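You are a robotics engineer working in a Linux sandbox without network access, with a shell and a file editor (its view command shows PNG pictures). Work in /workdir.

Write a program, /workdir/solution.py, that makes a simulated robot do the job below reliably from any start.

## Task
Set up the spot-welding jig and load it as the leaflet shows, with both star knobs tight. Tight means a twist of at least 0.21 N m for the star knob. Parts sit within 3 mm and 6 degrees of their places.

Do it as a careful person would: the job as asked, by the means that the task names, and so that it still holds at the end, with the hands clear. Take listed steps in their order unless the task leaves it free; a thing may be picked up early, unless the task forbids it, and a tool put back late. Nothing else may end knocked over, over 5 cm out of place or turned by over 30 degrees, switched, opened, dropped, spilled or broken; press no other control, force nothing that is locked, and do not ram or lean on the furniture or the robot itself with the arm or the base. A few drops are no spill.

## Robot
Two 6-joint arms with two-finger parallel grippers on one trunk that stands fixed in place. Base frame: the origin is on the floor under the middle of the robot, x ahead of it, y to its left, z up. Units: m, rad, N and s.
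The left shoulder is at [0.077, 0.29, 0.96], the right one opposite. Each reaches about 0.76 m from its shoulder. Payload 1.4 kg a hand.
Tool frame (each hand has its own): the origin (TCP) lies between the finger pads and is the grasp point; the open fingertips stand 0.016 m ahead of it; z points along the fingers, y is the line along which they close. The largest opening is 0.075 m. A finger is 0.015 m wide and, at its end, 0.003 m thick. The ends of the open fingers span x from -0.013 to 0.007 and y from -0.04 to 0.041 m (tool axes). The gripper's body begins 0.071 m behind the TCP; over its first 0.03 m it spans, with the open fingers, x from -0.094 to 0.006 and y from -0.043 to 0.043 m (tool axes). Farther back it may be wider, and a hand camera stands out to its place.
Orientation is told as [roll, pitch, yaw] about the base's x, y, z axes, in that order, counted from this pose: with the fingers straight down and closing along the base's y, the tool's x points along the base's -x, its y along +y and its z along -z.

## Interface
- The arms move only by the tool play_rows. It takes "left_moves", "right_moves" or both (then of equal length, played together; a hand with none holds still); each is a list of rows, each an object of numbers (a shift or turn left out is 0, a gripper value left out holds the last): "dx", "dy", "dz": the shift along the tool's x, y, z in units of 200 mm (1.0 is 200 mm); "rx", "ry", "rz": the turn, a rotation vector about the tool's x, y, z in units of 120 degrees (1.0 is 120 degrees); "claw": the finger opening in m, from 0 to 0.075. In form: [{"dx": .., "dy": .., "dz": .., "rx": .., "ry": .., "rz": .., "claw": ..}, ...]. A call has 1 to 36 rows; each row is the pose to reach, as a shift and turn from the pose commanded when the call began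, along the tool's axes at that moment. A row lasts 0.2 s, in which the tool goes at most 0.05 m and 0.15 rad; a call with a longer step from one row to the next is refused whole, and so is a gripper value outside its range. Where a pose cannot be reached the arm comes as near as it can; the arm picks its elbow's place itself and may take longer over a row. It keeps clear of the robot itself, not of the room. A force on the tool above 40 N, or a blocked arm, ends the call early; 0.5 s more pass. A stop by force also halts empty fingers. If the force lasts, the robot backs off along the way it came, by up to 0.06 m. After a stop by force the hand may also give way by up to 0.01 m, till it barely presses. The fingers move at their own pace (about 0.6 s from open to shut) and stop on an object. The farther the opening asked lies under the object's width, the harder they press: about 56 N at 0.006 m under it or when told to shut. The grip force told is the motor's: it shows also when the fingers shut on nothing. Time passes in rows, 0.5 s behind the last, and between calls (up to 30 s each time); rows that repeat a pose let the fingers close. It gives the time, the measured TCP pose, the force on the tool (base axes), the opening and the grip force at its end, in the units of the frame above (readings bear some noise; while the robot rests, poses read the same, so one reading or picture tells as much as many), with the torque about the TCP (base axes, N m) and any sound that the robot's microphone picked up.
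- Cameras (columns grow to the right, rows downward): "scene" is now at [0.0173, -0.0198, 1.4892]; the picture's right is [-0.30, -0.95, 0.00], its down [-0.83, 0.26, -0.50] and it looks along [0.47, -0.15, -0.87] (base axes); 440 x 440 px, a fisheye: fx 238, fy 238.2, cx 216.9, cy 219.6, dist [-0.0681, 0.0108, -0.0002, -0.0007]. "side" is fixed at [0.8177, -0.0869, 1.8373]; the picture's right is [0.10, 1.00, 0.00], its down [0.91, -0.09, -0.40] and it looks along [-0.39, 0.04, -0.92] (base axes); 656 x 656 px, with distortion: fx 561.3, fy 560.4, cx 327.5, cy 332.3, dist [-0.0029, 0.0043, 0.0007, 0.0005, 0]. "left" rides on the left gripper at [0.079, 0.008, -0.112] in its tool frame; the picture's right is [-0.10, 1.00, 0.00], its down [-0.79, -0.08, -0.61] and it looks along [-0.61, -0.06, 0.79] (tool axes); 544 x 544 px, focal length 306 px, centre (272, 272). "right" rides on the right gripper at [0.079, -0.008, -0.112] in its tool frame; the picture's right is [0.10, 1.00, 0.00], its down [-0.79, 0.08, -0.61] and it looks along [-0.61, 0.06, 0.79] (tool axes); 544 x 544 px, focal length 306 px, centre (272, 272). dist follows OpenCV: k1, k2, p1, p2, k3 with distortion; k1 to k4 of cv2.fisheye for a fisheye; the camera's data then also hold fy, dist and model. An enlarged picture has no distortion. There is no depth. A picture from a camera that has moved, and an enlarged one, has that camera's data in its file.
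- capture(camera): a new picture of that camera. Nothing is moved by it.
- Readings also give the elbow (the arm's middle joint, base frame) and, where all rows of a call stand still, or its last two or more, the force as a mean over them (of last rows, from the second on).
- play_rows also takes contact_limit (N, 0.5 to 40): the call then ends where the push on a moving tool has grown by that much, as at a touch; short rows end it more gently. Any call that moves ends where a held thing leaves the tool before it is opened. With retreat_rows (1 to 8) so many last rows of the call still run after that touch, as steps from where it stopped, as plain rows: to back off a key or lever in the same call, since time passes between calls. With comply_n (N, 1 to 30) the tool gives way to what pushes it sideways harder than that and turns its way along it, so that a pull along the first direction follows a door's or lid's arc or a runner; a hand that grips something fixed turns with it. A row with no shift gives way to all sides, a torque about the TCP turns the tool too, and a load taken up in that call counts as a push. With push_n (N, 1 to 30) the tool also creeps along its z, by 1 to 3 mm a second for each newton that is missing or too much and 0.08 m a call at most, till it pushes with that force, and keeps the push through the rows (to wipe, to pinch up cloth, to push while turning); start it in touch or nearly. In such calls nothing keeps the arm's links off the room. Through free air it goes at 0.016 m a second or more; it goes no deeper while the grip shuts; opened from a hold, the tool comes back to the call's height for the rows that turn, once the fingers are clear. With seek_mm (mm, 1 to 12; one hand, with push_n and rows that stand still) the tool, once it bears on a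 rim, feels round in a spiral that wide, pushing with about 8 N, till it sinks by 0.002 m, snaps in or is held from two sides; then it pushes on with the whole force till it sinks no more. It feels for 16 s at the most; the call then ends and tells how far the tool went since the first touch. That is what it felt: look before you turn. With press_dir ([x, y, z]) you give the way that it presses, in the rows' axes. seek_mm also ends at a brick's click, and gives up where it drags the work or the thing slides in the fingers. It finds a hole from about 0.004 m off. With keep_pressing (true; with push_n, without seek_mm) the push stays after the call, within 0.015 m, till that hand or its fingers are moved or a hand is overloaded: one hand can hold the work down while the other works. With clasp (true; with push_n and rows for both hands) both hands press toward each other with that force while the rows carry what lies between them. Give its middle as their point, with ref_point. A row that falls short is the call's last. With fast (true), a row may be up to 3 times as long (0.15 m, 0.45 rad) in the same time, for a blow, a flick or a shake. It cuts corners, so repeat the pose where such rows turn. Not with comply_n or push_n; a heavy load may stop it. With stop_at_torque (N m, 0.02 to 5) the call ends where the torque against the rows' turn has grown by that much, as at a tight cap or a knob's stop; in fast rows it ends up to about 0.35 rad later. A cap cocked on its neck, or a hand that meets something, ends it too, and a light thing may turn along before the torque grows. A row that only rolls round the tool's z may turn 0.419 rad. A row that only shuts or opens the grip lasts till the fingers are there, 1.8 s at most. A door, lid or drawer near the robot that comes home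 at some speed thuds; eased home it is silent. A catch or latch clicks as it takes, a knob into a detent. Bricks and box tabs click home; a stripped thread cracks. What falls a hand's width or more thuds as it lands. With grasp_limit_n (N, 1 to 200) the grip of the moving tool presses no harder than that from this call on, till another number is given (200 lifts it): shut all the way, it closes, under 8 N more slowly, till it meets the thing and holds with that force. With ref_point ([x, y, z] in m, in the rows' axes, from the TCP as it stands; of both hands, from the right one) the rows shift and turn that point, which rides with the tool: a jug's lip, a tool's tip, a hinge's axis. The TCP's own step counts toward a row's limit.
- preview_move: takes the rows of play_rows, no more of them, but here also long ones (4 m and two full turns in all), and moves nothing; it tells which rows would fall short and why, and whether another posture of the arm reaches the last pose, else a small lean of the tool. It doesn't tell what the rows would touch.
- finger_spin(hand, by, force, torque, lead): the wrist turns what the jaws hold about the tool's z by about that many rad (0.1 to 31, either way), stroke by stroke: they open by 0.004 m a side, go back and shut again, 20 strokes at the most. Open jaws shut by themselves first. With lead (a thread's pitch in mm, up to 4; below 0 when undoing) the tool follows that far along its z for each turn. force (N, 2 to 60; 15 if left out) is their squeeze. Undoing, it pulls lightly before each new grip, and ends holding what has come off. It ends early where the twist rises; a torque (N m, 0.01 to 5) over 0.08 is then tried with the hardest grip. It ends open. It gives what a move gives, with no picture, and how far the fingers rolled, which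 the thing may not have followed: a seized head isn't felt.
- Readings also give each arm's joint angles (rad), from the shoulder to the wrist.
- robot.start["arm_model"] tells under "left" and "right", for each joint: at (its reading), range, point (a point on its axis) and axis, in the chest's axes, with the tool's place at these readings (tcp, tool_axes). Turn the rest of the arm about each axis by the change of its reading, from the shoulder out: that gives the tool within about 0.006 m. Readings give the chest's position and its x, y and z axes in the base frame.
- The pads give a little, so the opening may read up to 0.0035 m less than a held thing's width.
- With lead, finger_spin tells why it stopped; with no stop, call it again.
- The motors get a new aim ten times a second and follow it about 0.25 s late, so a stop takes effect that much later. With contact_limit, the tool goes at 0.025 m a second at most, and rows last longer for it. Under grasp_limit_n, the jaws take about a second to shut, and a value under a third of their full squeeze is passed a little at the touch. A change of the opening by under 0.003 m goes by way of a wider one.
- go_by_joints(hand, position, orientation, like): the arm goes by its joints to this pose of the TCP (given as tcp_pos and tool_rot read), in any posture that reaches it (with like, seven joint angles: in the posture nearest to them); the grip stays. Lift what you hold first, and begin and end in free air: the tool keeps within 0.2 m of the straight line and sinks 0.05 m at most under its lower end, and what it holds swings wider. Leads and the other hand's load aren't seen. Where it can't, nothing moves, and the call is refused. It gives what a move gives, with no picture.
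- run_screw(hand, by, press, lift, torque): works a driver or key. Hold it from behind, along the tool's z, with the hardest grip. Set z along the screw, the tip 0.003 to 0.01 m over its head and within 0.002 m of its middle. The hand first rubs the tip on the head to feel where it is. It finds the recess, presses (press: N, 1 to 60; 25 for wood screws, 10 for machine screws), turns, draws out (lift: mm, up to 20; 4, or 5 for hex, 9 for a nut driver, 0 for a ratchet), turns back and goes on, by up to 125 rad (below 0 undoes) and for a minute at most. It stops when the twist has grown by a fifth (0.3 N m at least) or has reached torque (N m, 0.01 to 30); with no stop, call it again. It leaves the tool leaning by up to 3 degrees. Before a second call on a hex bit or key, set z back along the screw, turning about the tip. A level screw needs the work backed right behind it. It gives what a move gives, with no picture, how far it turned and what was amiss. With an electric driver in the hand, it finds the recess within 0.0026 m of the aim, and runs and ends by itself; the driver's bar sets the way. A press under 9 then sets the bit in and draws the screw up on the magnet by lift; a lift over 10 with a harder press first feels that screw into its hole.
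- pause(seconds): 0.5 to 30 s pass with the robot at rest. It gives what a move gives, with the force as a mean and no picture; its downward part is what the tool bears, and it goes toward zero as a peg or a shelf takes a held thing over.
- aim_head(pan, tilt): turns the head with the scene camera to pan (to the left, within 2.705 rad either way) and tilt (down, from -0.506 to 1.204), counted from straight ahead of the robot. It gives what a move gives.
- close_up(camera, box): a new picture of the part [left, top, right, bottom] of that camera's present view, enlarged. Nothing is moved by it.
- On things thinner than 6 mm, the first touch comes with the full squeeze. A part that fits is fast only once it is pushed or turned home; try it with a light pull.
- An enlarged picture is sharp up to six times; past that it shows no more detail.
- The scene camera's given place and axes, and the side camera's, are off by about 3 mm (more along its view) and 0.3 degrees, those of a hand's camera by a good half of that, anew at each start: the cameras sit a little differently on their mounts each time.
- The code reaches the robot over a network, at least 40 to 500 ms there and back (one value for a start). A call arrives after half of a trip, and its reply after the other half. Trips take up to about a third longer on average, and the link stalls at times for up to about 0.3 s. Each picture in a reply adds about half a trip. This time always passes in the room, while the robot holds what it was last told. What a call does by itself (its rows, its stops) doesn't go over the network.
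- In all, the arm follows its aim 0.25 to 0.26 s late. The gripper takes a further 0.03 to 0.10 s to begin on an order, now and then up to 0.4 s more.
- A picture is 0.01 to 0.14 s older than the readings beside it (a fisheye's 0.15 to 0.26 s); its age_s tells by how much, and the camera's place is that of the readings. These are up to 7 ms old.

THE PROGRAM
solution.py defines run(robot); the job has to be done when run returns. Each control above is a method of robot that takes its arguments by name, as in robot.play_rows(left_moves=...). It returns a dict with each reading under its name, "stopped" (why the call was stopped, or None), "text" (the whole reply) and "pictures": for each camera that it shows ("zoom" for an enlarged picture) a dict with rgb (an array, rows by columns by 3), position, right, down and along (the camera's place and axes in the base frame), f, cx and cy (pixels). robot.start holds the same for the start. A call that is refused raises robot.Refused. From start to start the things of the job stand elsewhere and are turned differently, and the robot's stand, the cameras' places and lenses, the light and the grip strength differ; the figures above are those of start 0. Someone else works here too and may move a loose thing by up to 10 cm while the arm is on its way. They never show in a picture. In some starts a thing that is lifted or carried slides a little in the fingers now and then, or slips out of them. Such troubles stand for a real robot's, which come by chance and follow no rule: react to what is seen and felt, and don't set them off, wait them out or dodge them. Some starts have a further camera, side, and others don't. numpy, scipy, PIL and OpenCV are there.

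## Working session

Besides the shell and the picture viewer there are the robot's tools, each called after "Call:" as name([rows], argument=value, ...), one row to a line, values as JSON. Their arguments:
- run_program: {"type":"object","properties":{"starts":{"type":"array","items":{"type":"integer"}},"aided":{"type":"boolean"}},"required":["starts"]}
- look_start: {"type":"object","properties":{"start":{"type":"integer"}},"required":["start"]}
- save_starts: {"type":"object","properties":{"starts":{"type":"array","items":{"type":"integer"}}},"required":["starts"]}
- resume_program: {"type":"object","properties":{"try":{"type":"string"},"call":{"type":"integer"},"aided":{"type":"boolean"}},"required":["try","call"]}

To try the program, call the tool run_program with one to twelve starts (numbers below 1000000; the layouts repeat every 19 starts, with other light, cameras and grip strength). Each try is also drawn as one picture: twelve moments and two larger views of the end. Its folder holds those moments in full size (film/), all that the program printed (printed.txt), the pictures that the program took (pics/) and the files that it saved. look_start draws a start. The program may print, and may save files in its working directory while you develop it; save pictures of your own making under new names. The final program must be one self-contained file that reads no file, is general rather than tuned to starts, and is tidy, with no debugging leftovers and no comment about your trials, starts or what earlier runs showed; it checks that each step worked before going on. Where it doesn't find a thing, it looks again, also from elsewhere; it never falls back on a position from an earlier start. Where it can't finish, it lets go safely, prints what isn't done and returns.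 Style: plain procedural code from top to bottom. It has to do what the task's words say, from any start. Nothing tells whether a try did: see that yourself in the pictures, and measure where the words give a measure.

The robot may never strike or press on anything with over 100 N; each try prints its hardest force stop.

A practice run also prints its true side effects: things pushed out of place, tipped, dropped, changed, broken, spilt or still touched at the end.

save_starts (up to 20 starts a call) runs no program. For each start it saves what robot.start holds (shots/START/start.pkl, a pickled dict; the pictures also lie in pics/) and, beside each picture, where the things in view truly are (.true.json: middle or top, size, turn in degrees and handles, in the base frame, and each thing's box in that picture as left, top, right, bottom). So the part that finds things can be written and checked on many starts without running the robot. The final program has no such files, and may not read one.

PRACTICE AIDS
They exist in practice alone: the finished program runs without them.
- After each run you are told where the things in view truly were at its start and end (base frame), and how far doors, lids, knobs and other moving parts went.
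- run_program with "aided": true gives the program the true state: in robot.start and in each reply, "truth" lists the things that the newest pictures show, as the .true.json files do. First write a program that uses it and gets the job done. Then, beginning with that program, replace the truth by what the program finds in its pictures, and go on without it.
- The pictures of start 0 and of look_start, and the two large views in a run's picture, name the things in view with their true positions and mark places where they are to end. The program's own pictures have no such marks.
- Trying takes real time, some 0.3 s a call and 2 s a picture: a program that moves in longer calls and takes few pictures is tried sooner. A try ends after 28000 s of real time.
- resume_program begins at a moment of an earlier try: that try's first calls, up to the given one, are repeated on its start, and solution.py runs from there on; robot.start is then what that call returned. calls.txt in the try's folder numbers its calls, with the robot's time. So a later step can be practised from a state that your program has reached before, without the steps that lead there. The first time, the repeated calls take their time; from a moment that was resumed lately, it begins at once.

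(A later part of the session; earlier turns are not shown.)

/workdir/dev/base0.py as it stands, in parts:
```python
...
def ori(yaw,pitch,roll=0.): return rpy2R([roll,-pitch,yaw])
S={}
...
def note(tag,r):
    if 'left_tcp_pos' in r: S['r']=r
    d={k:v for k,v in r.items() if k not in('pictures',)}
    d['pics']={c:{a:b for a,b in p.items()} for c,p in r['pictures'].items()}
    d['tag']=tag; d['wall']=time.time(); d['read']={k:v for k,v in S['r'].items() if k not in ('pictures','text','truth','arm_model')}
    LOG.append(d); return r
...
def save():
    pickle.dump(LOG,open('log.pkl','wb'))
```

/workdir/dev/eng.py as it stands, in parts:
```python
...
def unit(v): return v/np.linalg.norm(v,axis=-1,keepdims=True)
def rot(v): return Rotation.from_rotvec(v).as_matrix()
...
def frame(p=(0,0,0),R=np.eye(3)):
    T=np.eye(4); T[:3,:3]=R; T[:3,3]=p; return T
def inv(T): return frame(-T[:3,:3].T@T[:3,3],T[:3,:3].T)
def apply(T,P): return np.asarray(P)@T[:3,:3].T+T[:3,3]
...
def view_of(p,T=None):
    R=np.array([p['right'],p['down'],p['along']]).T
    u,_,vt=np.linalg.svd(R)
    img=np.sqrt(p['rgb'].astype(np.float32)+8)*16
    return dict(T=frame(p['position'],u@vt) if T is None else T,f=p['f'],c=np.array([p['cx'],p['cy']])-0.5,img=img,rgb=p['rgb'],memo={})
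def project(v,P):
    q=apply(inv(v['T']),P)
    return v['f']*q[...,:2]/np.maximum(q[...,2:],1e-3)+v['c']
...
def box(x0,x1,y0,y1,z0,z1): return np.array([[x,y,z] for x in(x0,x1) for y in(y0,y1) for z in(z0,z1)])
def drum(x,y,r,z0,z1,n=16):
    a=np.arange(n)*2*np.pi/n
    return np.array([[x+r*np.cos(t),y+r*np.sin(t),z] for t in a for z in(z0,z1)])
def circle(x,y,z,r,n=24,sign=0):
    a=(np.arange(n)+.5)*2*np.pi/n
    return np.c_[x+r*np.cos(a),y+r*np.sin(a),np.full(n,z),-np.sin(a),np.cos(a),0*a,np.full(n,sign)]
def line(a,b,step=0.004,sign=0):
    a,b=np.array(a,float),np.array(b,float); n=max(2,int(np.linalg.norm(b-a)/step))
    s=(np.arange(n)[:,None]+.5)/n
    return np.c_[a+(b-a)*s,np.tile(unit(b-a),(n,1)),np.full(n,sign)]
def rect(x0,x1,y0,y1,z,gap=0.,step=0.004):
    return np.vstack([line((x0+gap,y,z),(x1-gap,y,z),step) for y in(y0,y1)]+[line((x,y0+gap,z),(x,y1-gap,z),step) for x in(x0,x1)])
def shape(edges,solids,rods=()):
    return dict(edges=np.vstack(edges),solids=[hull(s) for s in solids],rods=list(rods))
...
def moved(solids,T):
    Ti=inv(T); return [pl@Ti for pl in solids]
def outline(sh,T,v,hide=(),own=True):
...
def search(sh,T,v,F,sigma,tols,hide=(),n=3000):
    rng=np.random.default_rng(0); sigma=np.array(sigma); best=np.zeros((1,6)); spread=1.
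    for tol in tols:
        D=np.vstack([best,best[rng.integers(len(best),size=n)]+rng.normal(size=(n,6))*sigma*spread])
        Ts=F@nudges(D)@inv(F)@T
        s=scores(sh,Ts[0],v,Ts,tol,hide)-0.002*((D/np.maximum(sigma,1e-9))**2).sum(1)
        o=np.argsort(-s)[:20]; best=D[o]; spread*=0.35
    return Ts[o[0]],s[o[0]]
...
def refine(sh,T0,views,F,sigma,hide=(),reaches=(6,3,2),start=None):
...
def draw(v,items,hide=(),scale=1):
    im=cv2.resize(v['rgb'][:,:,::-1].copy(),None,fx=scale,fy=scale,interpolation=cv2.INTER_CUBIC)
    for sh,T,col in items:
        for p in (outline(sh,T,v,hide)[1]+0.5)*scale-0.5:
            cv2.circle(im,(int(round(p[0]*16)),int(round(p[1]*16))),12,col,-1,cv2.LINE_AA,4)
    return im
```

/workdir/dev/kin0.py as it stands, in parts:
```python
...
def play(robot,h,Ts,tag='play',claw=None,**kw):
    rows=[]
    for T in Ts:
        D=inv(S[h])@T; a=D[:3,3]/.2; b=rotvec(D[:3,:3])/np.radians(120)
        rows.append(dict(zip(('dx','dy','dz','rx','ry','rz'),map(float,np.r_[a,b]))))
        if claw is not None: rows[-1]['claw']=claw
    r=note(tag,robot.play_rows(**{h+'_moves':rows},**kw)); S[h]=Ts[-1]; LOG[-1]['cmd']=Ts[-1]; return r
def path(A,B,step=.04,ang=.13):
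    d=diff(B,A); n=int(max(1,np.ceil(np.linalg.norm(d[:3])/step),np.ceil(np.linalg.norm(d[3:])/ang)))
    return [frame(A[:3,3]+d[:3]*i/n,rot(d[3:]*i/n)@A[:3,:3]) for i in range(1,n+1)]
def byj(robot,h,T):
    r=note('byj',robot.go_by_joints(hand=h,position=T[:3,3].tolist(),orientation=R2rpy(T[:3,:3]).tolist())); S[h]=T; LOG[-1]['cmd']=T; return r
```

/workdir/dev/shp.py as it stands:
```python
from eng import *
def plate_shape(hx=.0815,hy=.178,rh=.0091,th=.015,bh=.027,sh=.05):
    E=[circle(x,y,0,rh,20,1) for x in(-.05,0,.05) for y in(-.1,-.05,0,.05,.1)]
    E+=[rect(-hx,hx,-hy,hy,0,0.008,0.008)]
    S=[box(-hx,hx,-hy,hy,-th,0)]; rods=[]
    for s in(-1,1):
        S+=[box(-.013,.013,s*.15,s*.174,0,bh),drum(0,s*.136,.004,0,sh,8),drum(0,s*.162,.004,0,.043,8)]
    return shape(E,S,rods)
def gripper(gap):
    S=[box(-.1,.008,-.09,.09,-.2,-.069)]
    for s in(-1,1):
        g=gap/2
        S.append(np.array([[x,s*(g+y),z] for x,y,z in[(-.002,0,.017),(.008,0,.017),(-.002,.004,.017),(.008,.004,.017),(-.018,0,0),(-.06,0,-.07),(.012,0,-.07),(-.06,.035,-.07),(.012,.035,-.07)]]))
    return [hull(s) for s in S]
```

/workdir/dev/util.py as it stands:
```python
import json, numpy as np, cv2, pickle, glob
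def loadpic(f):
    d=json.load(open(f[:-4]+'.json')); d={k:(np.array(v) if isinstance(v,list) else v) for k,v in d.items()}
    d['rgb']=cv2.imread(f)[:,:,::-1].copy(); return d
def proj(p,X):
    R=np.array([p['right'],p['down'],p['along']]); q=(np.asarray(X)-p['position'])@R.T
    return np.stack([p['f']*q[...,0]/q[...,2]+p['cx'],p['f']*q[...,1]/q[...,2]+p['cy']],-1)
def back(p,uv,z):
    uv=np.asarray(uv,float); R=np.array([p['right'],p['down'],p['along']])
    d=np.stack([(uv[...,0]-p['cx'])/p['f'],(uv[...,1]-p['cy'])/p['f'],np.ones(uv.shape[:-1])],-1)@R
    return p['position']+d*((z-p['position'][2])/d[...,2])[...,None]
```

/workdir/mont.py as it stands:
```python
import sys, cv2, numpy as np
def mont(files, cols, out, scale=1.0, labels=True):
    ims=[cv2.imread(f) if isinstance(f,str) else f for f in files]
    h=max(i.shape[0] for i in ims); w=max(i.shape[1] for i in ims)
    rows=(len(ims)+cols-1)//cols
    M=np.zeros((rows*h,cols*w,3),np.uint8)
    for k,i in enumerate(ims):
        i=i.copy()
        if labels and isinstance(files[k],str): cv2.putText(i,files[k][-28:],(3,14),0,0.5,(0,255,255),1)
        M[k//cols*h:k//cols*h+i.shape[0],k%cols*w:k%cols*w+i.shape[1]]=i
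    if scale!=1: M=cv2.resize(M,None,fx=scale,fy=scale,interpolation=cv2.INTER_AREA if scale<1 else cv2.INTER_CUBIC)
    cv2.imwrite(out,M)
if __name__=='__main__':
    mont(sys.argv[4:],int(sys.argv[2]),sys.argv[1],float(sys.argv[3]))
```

View /workdir/v/a.png

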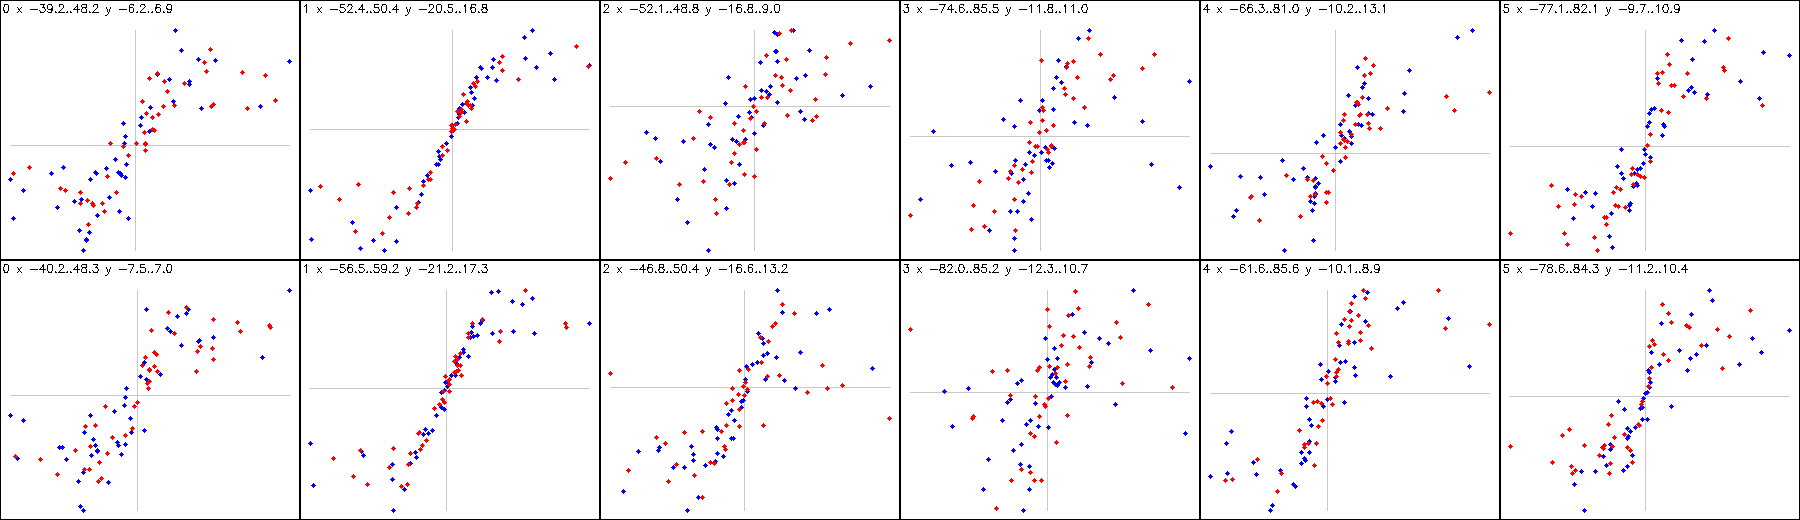

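View /workdir/v/b.png

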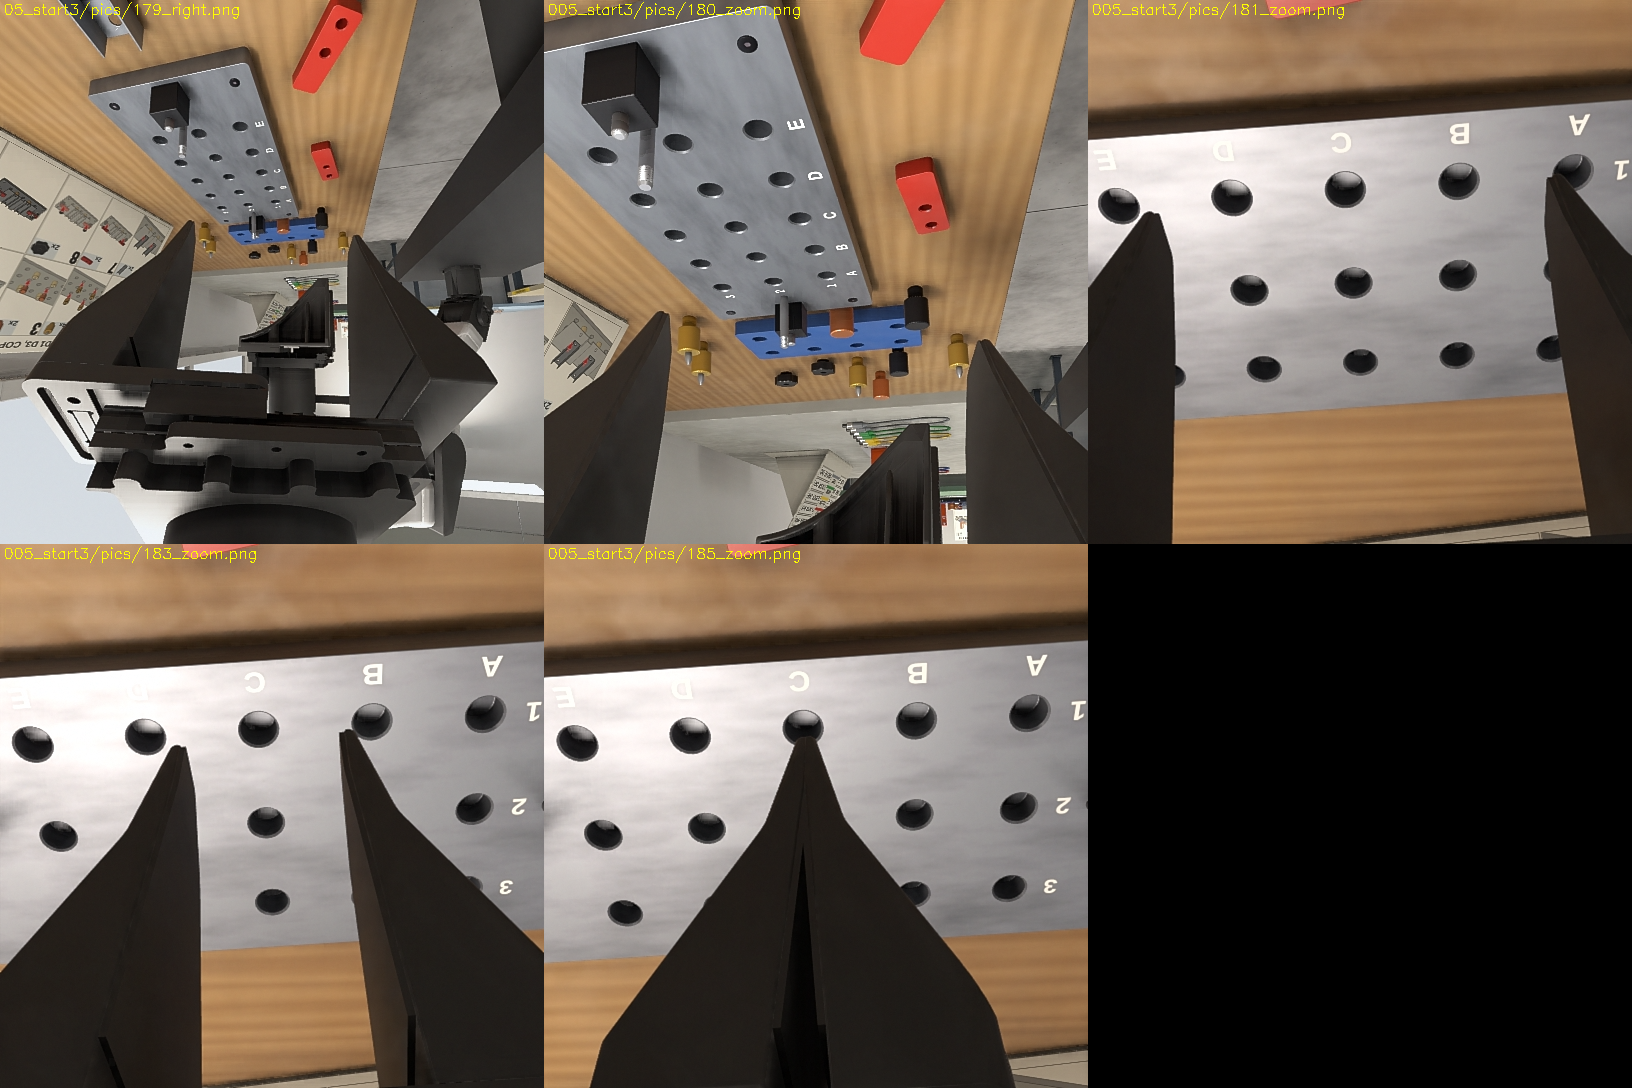

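```bash
cd /workdir; cat dev/base0.py dev/eng.py dev/kin0.py > solution.py; cat >> solution.py <<'E'
def shot(robot,h,P,half,tag):
    r=note('w',robot.capture(camera=h)); v=view_of(r['pictures'][h]); u=project(v,np.array(P))
    note(tag,robot.close_up(camera=h,box=[int(x) for x in np.r_[u-half,u+half].clip(0,543)]))
def run(robot):
    note('start',robot.start)
    byj(robot,'right',frame([0.25,-0.45,1.0],ori(0,0)));byj(robot,'left',frame([0.25,0.45,1.0],ori(0,0)))
    for h,P,half,tag in [('left',(.429,.409,.768),70,'gold'),('left',(.405,.489,.761),70,'copper'),('left',(.368,.363,.761),70,'black'),('left',(.478,.408,.749),60,'knob'),('left',(.457,.15,.78),90,'block'),('left',(.457,.05,.755),60,'hole'),
            ('right',(.314,-.163,.746),90,'strap'),('right',(.472,-.273,.75),130,'channel'),('right',(.359,-.375,.75),200,'panel')]:
        P=np.array(P); az=np.arctan2(P[1]-(.3 if h=='left' else -.3),P[0]-.06)
        for yaw,pitch in((az+.7,.55),(az-.5,-.05)):
            R=ori(yaw,pitch); T=frame(P-R@np.array([-.01,0,.1 if tag!='panel' else .16]),R)
            T[2,3]=max(T[2,3],.85)
            play(robot,h,path(S[h],T)+[T]); shot(robot,h,P,half,tag)
        T=frame([0.25,.45 if h=='left' else -.45,1.0],ori(0,0))
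        if tag in('hole','panel'): play(robot,h,path(S[h],T))
    byj(robot,'left',frame([0.36,0.03,0.92],ori(0,0)))
    byj(robot,'right',frame([0.31,-0.22,0.92],ori(1.57,0.75)))
    shot(robot,'right',(.35,.0,.99),130,'grip')
    byj(robot,'right',frame([0.25,-0.45,1.0],ori(0,0)))
    byj(robot,'left',frame([0.4,0.03,0.92],ori(0,0.,1.3)))
    note('head',robot.aim_head(pan=0.1,tilt=0.9))
    note('gs',robot.close_up(camera='scene',box=[140,150,280,290]))
    save()
E
```

```text
(no output)
```

Call:
run_program(starts=[3], aided=true)

```text
start 3: the program crashed; ended at 73 s after 64 calls; force stops 0; side effects: none; picture: runs/006_start3/film.png
truly, at the start (base frame, m): locating post middle [0.429, 0.409, 0.768], turned -23.0 degrees; locating post middle [0.292, 0.349, 0.768], turned 57.0 degrees; locating post middle [0.611, 0.288, 0.768], turned -102.0 degrees; locating post middle [0.59, 0.204, 0.768], turned 126.0 degrees; rest post middle [0.335, 0.188, 0.761], turned -155.0 degrees; rest post middle [0.368, 0.363, 0.761], turned 31.0 degrees; backing post middle [0.413, 0.191, 0.761], turned 33.0 degrees; backing post middle [0.405, 0.489, 0.761], turned -121.0 degrees; ribbed panel middle [0.359, -0.375, 0.75], turned 92.0 degrees; steel channel middle [0.472, -0.273, 0.751], turned 178.0 degrees; clamp strap middle [0.319, 0.016, 0.746], turned 98.0 degrees; steel channel middle [0.594, -0.324, 0.751], turned -41.0 degrees; clamp strap middle [0.314, -0.163, 0.746], turned -122.0 degrees; star knob middle [0.545, 0.454, 0.749], turned -154.0 degrees; star knob middle [0.478, 0.408, 0.749], turned 179.0 degrees; blue post holder middle [0.44, 0.275, 0.749], turned -90.0 degrees
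truly, at the end (base frame, m): locating post middle [0.429, 0.409, 0.768], turned -23.0 degrees; locating post middle [0.292, 0.349, 0.768], turned 57.0 degrees; locating post middle [0.611, 0.288, 0.768], turned -102.0 degrees; locating post middle [0.59, 0.204, 0.768], turned 126.0 degrees; rest post middle [0.335, 0.188, 0.761], turned -155.0 degrees; rest post middle [0.368, 0.363, 0.761], turned 31.0 degrees; backing post middle [0.413, 0.191, 0.761], turned 33.0 degrees; backing post middle [0.405, 0.489, 0.761], turned -121.0 degrees; ribbed panel middle [0.359, -0.375, 0.75], turned 92.0 degrees; steel channel middle [0.472, -0.273, 0.751], turned 178.0 degrees; clamp strap middle [0.319, 0.016, 0.746], turned 98.0 degrees; steel channel middle [0.594, -0.324, 0.751], turned -41.0 degrees; clamp strap middle [0.314, -0.163, 0.746], turned -122.0 degrees; star knob middle [0.545, 0.454, 0.749], turned -154.0 degrees; star knob middle [0.478, 0.408, 0.749], turned 179.0 degrees; blue post holder middle [0.44, 0.275, 0.749], turned -90.0 degrees
Traceback (most recent call last):
  File "solution.py", line 219, in run
    byj(robot,'left',frame([0.4,0.03,0.92],ori(0,0.,1.3)))
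    ~~~^^^^^^^^^^^^^^^^^^^^^^^^^^^^^^^^^^^^^^^^^^^^^^^^^^^
  File "solution.py", line 199, in byj
    r=note('byj',robot.go_by_joints(hand=h,position=T[:3,3].tolist(),orientation=R2rpy(T[:3,:3]).tolist())); S[h]=T; LOG[-1]['cmd']=T; return r
                 ~~~~~~~~~~~~~~~~~~^^^^^^^^^^^^^^^^^^^^^^^^^^^^^^^^^^^^^^^^^^^^^^^^^^^^^^^^^^^^^^^^^^^^^^^
Refused: it found no way there; nothing moved
```

```bash
cd /workdir; python3 mont.py v/a.png 4 0.9 $(ls runs/006_start3/pics/*zoom.png | head -12); python3 mont.py v/b.png 4 0.9 $(ls runs/006_start3/pics/*zoom.png | tail -8)
```

```text
(no output)
```

View /workdir/v/a.png

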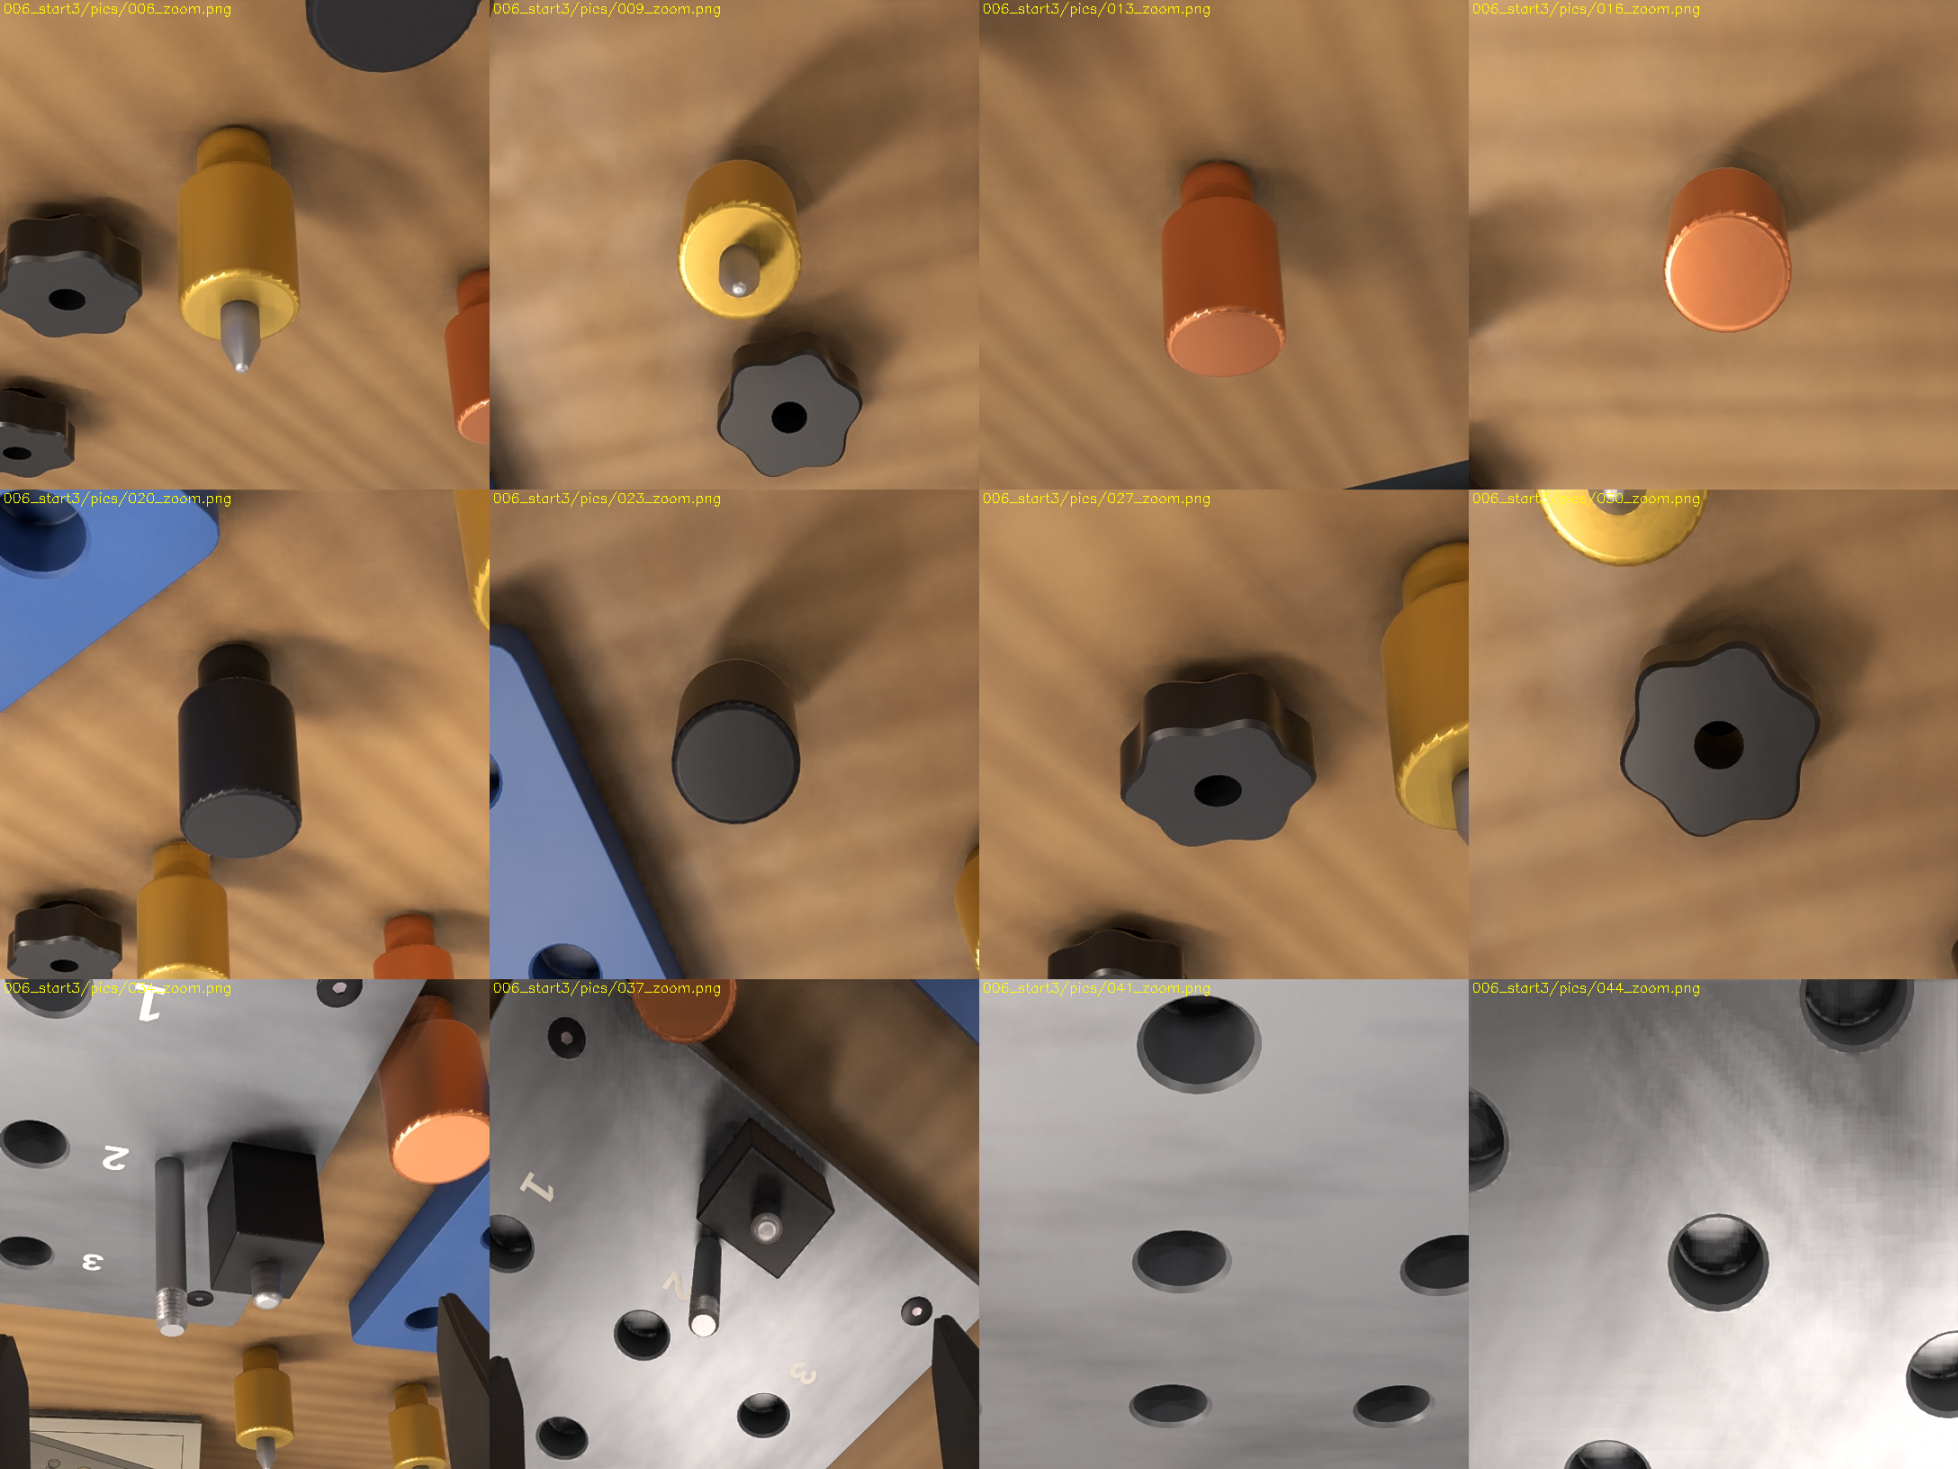

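View /workdir/v/b.png

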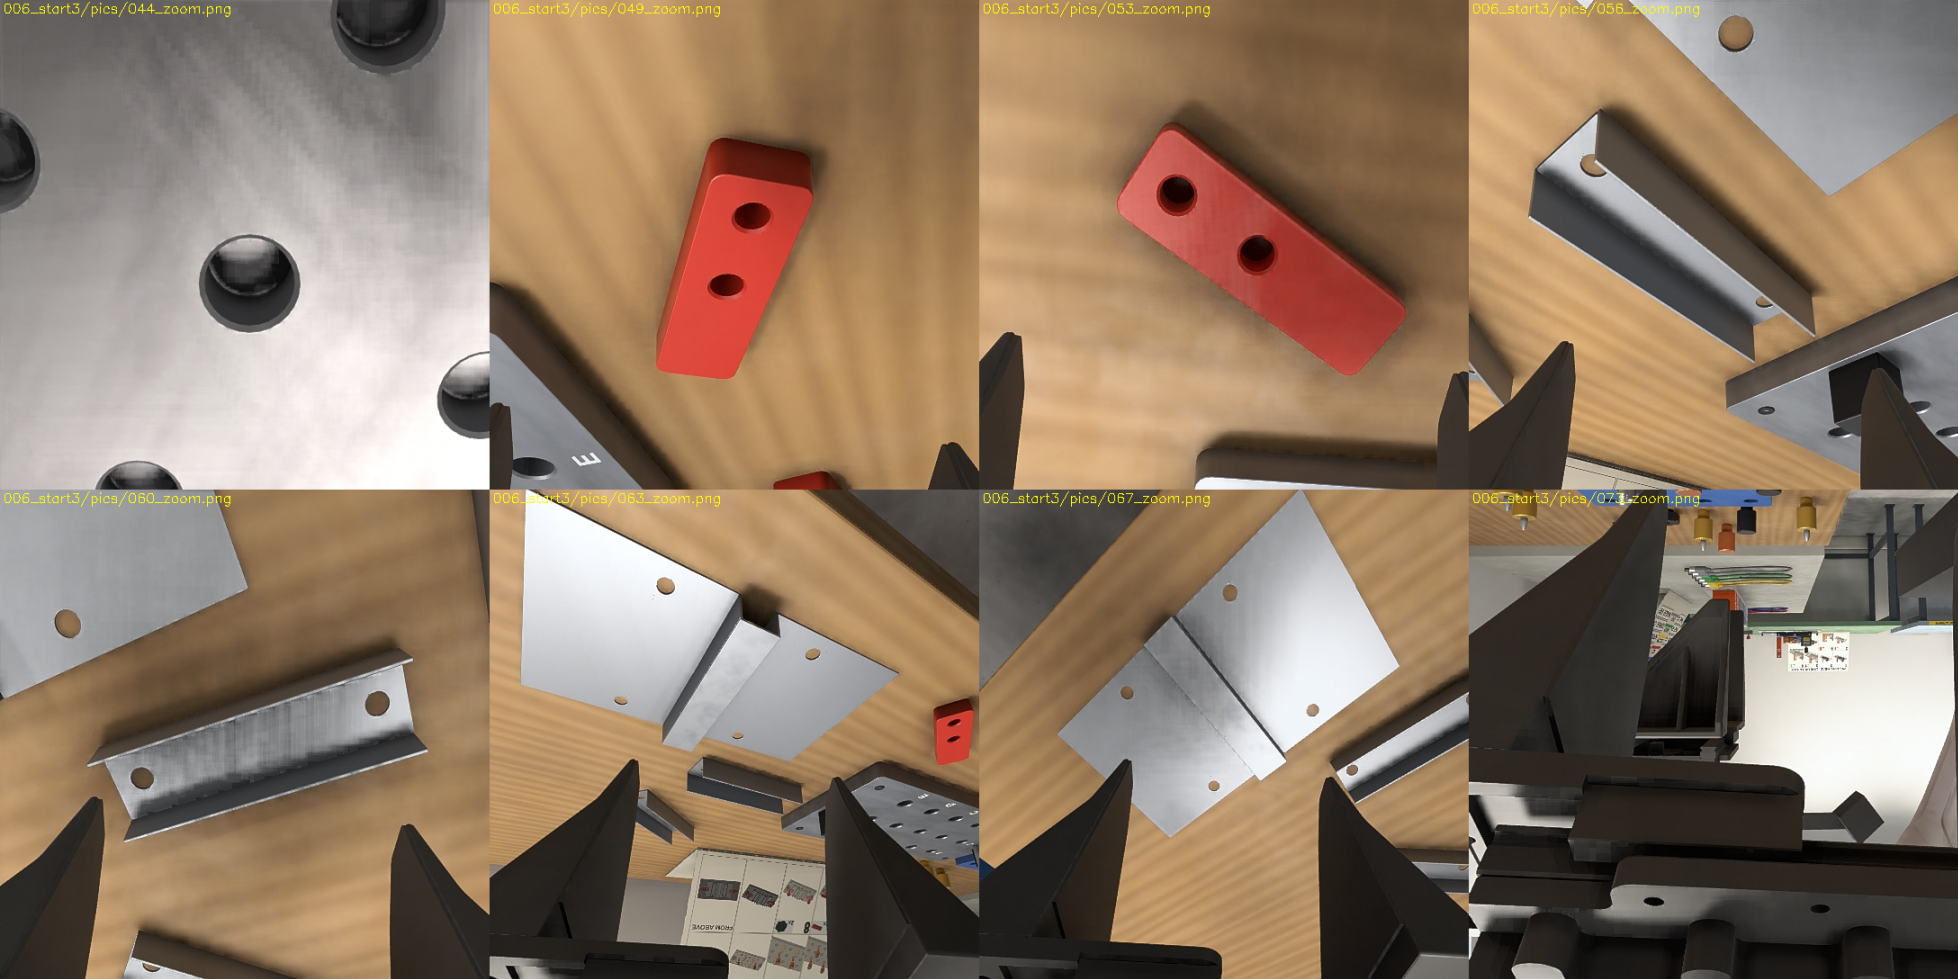

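```bash
cd /workdir/dev; cat > dims.py <<'E'
import sys; sys.path.insert(0,'..')
from util import loadpic
from shp import *
from mont import mont
np.set_printoptions(suppress=True,precision=2,linewidth=170)
def post(r=.0125,rs=.008,hs=.014,h=.042,c=.001,cb=.0005,cs=.001,pin=0,rp=.004,hp=.050):
    E=[circle(0,0,h,r-c,32),circle(0,0,h-c,r,32),circle(0,0,hs+cb,r,32),circle(0,0,cs,rs,24)]
    S=[np.vstack([drum(0,0,r,hs,h-c,32),drum(0,0,r-c,h-c,h,32)]),drum(0,0,rs,0,hs,32)]; rods=[(0,0,r,hs+.001,h-.002),(0,0,rs,.001,hs)]
    if pin: E+=[circle(0,0,h,rp,12)]; S+=[np.vstack([drum(0,0,rp,h,hp),drum(0,0,.0015,h,.056)])]; rods+=[(0,0,rp,h,hp)]
    return shape(E,S,rods)
def star(z,r0,r1,n=60):
    a=(np.arange(n)+.5)*2*np.pi/n; f=lambda a:np.c_[(r0+r1*np.cos(6*a))*np.cos(a),(r0+r1*np.cos(6*a))*np.sin(a),0*a+z]
    return np.c_[f(a),unit(f(a+1e-4)-f(a)),0*a]
def knob(r0=.015,r1=.0015,h=.018,c=.0008,zb=.007,rh=.004):
    return shape([star(h,r0-c,r1),star(h-c,r0,r1),star(zb,r0,r1),circle(0,0,h,rh,16)],[drum(0,0,r0-r1,zb,h-c)])
def strap(L=.041,W=.013,h=.012,x1=-.003,x2=-.029,rh=.0055,ri=.0045,c=.0005):
    return shape([rect(-L,L,-W,W,h-c,.004,.003),rect(-L,L,-W,W,c,.004,.003),circle(x1,0,h,rh),circle(x2,0,h,rh),circle(x1,0,h-(rh-ri),ri),circle(x2,0,h-(rh-ri),ri)],[box(-L,L,-W,W,0,h-.0012)])
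def channel(L=.062,wb=.015,wt=.0175,h=.022,rh=.005,yh=.05,t=.001):
    E=[circle(0,s*yh,t,rh) for s in(-1,1)]; S=[]
    for s in(-1,1):
        E+=[line((s*wt,-L,h),(s*wt,L,h)),line((s*wb,-L,0),(s*wb,L,0)),line((-wb,s*L,t),(wb,s*L,t),.003)]+[line((s*wb,y,0),(s*wt,y,h),.003) for y in(-L,L)]
        S+=[np.array([[s*(x-d),y,z] for x,z in((wb,0),(wt,h)) for d in(0,.001) for y in(-L,L)])]
    return shape(E,S)
def panel(L=.116,W=.064,wb=.013,wt=.013,h=.02,rh=.005,t=.001):
    E=[circle(x,y,t,rh) for x in(-.05,.05) for y in(-.05,.05)]
    for s in(-1,1):
        E+=[line((s*L,-W,t),(s*L,W,t)),line((s*wt,-W,h),(s*wt,W,h)),line((s*wb,-W,t),(s*wb,W,t)),line((-wt,s*W,h),(wt,s*W,h))]
        for y in(-W,W): E+=[line((s*wb,y,t),(s*L,y,t)),line((s*wb,y,t),(s*wt,y,h))]
    return shape(E,[np.array([[s*x,y,z] for x,z in((wb,0),(wt,h)) for s in(-1,1) for y in(-W,W)])])
def plate(hx=.0815,hy=.178,rh=.0091,ri=.0082,dc=.0009,th=.016,bx=.013,b0=.15,b1=.174,bh=.029,sy=.136,sr=.004,sh=.052,py=.162,pr=.004,ph=.041,scx=.064,scy=.16,scr=.005):
    E=[c for x in(-.05,0,.05) for y in(-.1,-.05,0,.05,.1) for c in(circle(x,y,0,rh,20,1),circle(x,y,-dc,ri,20,1))]
    E+=[rect(-hx,hx,-hy,hy,0,0.008,0.008),rect(-hx,hx,-hy,hy,-th,0.008,0.008)]+[circle(x,y,0,scr,12,1) for x in(-scx,scx) for y in(-scy,scy)]
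    S=[box(-hx,hx,-hy,hy,-th,-.001)]; rods=[]
    for s in(-1,1):
        S+=[box(-bx,bx,s*b0,s*b1,0,bh),drum(0,s*sy,sr,0,sh-.001),drum(0,s*py,pr,0,ph-.002)]
        E+=[rect(-bx,bx,*sorted((s*b0,s*b1)),z,.001,.003) for z in(0,bh)]+[line((x,s*y,0),(x,s*y,bh),.003) for x in(-bx,bx) for y in(b0,b1)]
        E+=[circle(0,s*sy,sh,sr-.0008,12),circle(0,s*py,ph,pr-.002,12)]; rods+=[(0,s*sy,sr,0,sh-.002),(0,s*py,pr,bh,ph-.003)]
    return shape(E,S,rods)
import inspect
def fit(fn,free,obs,fixed={},its=5):
    p={k:v.default for k,v in inspect.signature(fn).parameters.items()}; p.update(fixed); p0=dict(p); Ts=[]; sh=fn(**p)
    for vs,T,F,hide,sg,tols in obs:
        T,s=search(sh,T,vs[0],F,sg,tols,hide); Ts.append(T)
    for it in range(its):
        sh=fn(**p); A=np.eye(len(free))/.002**2; b=np.array([p0[k]-p[k] for k in free])/.002**2
        for j,(vs,T,F,hide,sg,tols) in enumerate(obs):
            Ts[j],i=refine(sh,T,vs,F,np.array(sg)*3,hide,start=Ts[j],reaches=(6,3) if it<2 else (3,2))
            Jp=[]
            for k in free:
                sh2=fn(**{**p,k:p[k]+1e-5}); col=[]
                for v in vs:
                    P,uv,n,E=outline(sh,Ts[j],v,hide); E2=outline(sh2,Ts[j],v,hide)[3]
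                    if len(P)<3: continue
                    dd=np.linalg.norm(E[:,None,:3]-E2[None,:,:3],axis=2); m=dd.argmin(1)
                    col.append(((project(v,apply(Ts[j],E2[m,:3]))-uv)*n).sum(1)/1e-5*(dd.min(1)<5e-5))
                Jp.append(np.concatenate(col))
            Jp=np.array(Jp).T
            if len(Jp)!=len(i['e']):
                Ts[j],i=refine(sh,T,vs,F,np.array(sg)*3,hide,start=Ts[j],reaches=(2,))
                if len(Jp)!=len(i['e']): continue
            J=i['J']; k=i['k']; H=(J.T*k)@J+np.diag(1/(3*np.array(sg))**2); B=(Jp.T*k)@J
            A+=(Jp.T*k)@Jp-B@np.linalg.solve(H,B.T); b+=Jp.T@(k*i['e'])-B@np.linalg.solve(H,J.T@(k*i['e']))
        d=np.linalg.solve(A,b)
        for k,x in zip(free,d): p[k]+=x*1.3
    print(fn.__name__,{k:round(float(p[k]*1e3),2) for k in free})
    return [draw(o[0][0],[(fn(**p),T,(0,255,0))],o[3]) for o,T in zip(obs,Ts)]
def hand(n,pos,yaw,wide=False,tols=(20,14,8,4)):
    d='../runs/006_start3/pics/'; import glob
    v=view_of(loadpic(d+'%03d_zoom.png'%n)); T=frame(pos,rot(Z*np.radians(yaw))); h='left' if n<46 else 'right'
    c=frame([.079,.008 if h=='left' else -.008,-.112],np.array([[-.1,1,0],[-.79,-.08,-.61],[-.61,-.06,.79]]).T if h=='left' else np.array([[.1,1,0],[-.79,.08,-.61],[-.61,.06,.79]]).T)
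    F=v['T']@inv(c); vs=[v]
    if wide: vs=[view_of(loadpic(d+'%03d_%s.png'%(n-1,h)))]+vs
    return vs,T,F,moved(gripper(.075),F),[.005]*3+[.03]*3,tols
def side(n,pos,yaw,R=None):
    v=view_of(loadpic('../runs/003_start5/pics/%03d_zoom.png'%n)); T=frame(pos,rot(Z*np.radians(yaw)) if R is None else R)
    return [v],T,frame(pos),(),[.004,.004,.002,.005,.005,.03],(14,8,4)
if __name__=='__main__':
  ims=[]
  ims+=fit(post,['rs','hs','c','cs','h'],[hand(13,(.405,.489,.74),0),hand(20,(.368,.363,.74),0),hand(16,(.405,.489,.74),0),side(8,(.473,.282,.7525),0,rot(-X*np.pi/2))])
  ims+=fit(post,['rs','hs','c','rp'],[hand(6,(.429,.409,.74),0),hand(9,(.429,.409,.74),0)],dict(pin=1))
  ims+=fit(knob,['r0','r1','c','zb','rh'],[hand(27,(.478,.408,.74),179),hand(30,(.478,.408,.74),179),side(13,(.279,.314,.74),12)])
  ims+=fit(strap,['W','x1','x2','rh','ri','c'],[hand(49,(.314,-.163,.74),-122),hand(53,(.314,-.163,.74),-122),side(9,(.631,.155,.74),-77)])
  mont(ims,4,'../v/a.png',.9)
E
time OMP_NUM_THREADS=1 python3 dims.py
```

```text
post {'rs': 8.19, 'hs': 13.73, 'c': 0.67, 'cs': 1.29, 'h': 41.96}
post {'rs': 8.34, 'hs': 13.83, 'c': 0.99, 'rp': 3.96}
knob {'r0': 15.05, 'r1': 1.49, 'c': 0.8, 'zb': 7.39, 'rh': 3.91}
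strap {'W': 12.81, 'x1': -2.84, 'x2': -28.85, 'rh': 5.31, 'ri': 4.49, 'c': 0.33}
real	0m24.442s
user	0m21.113s
sys	0m0.576s
```

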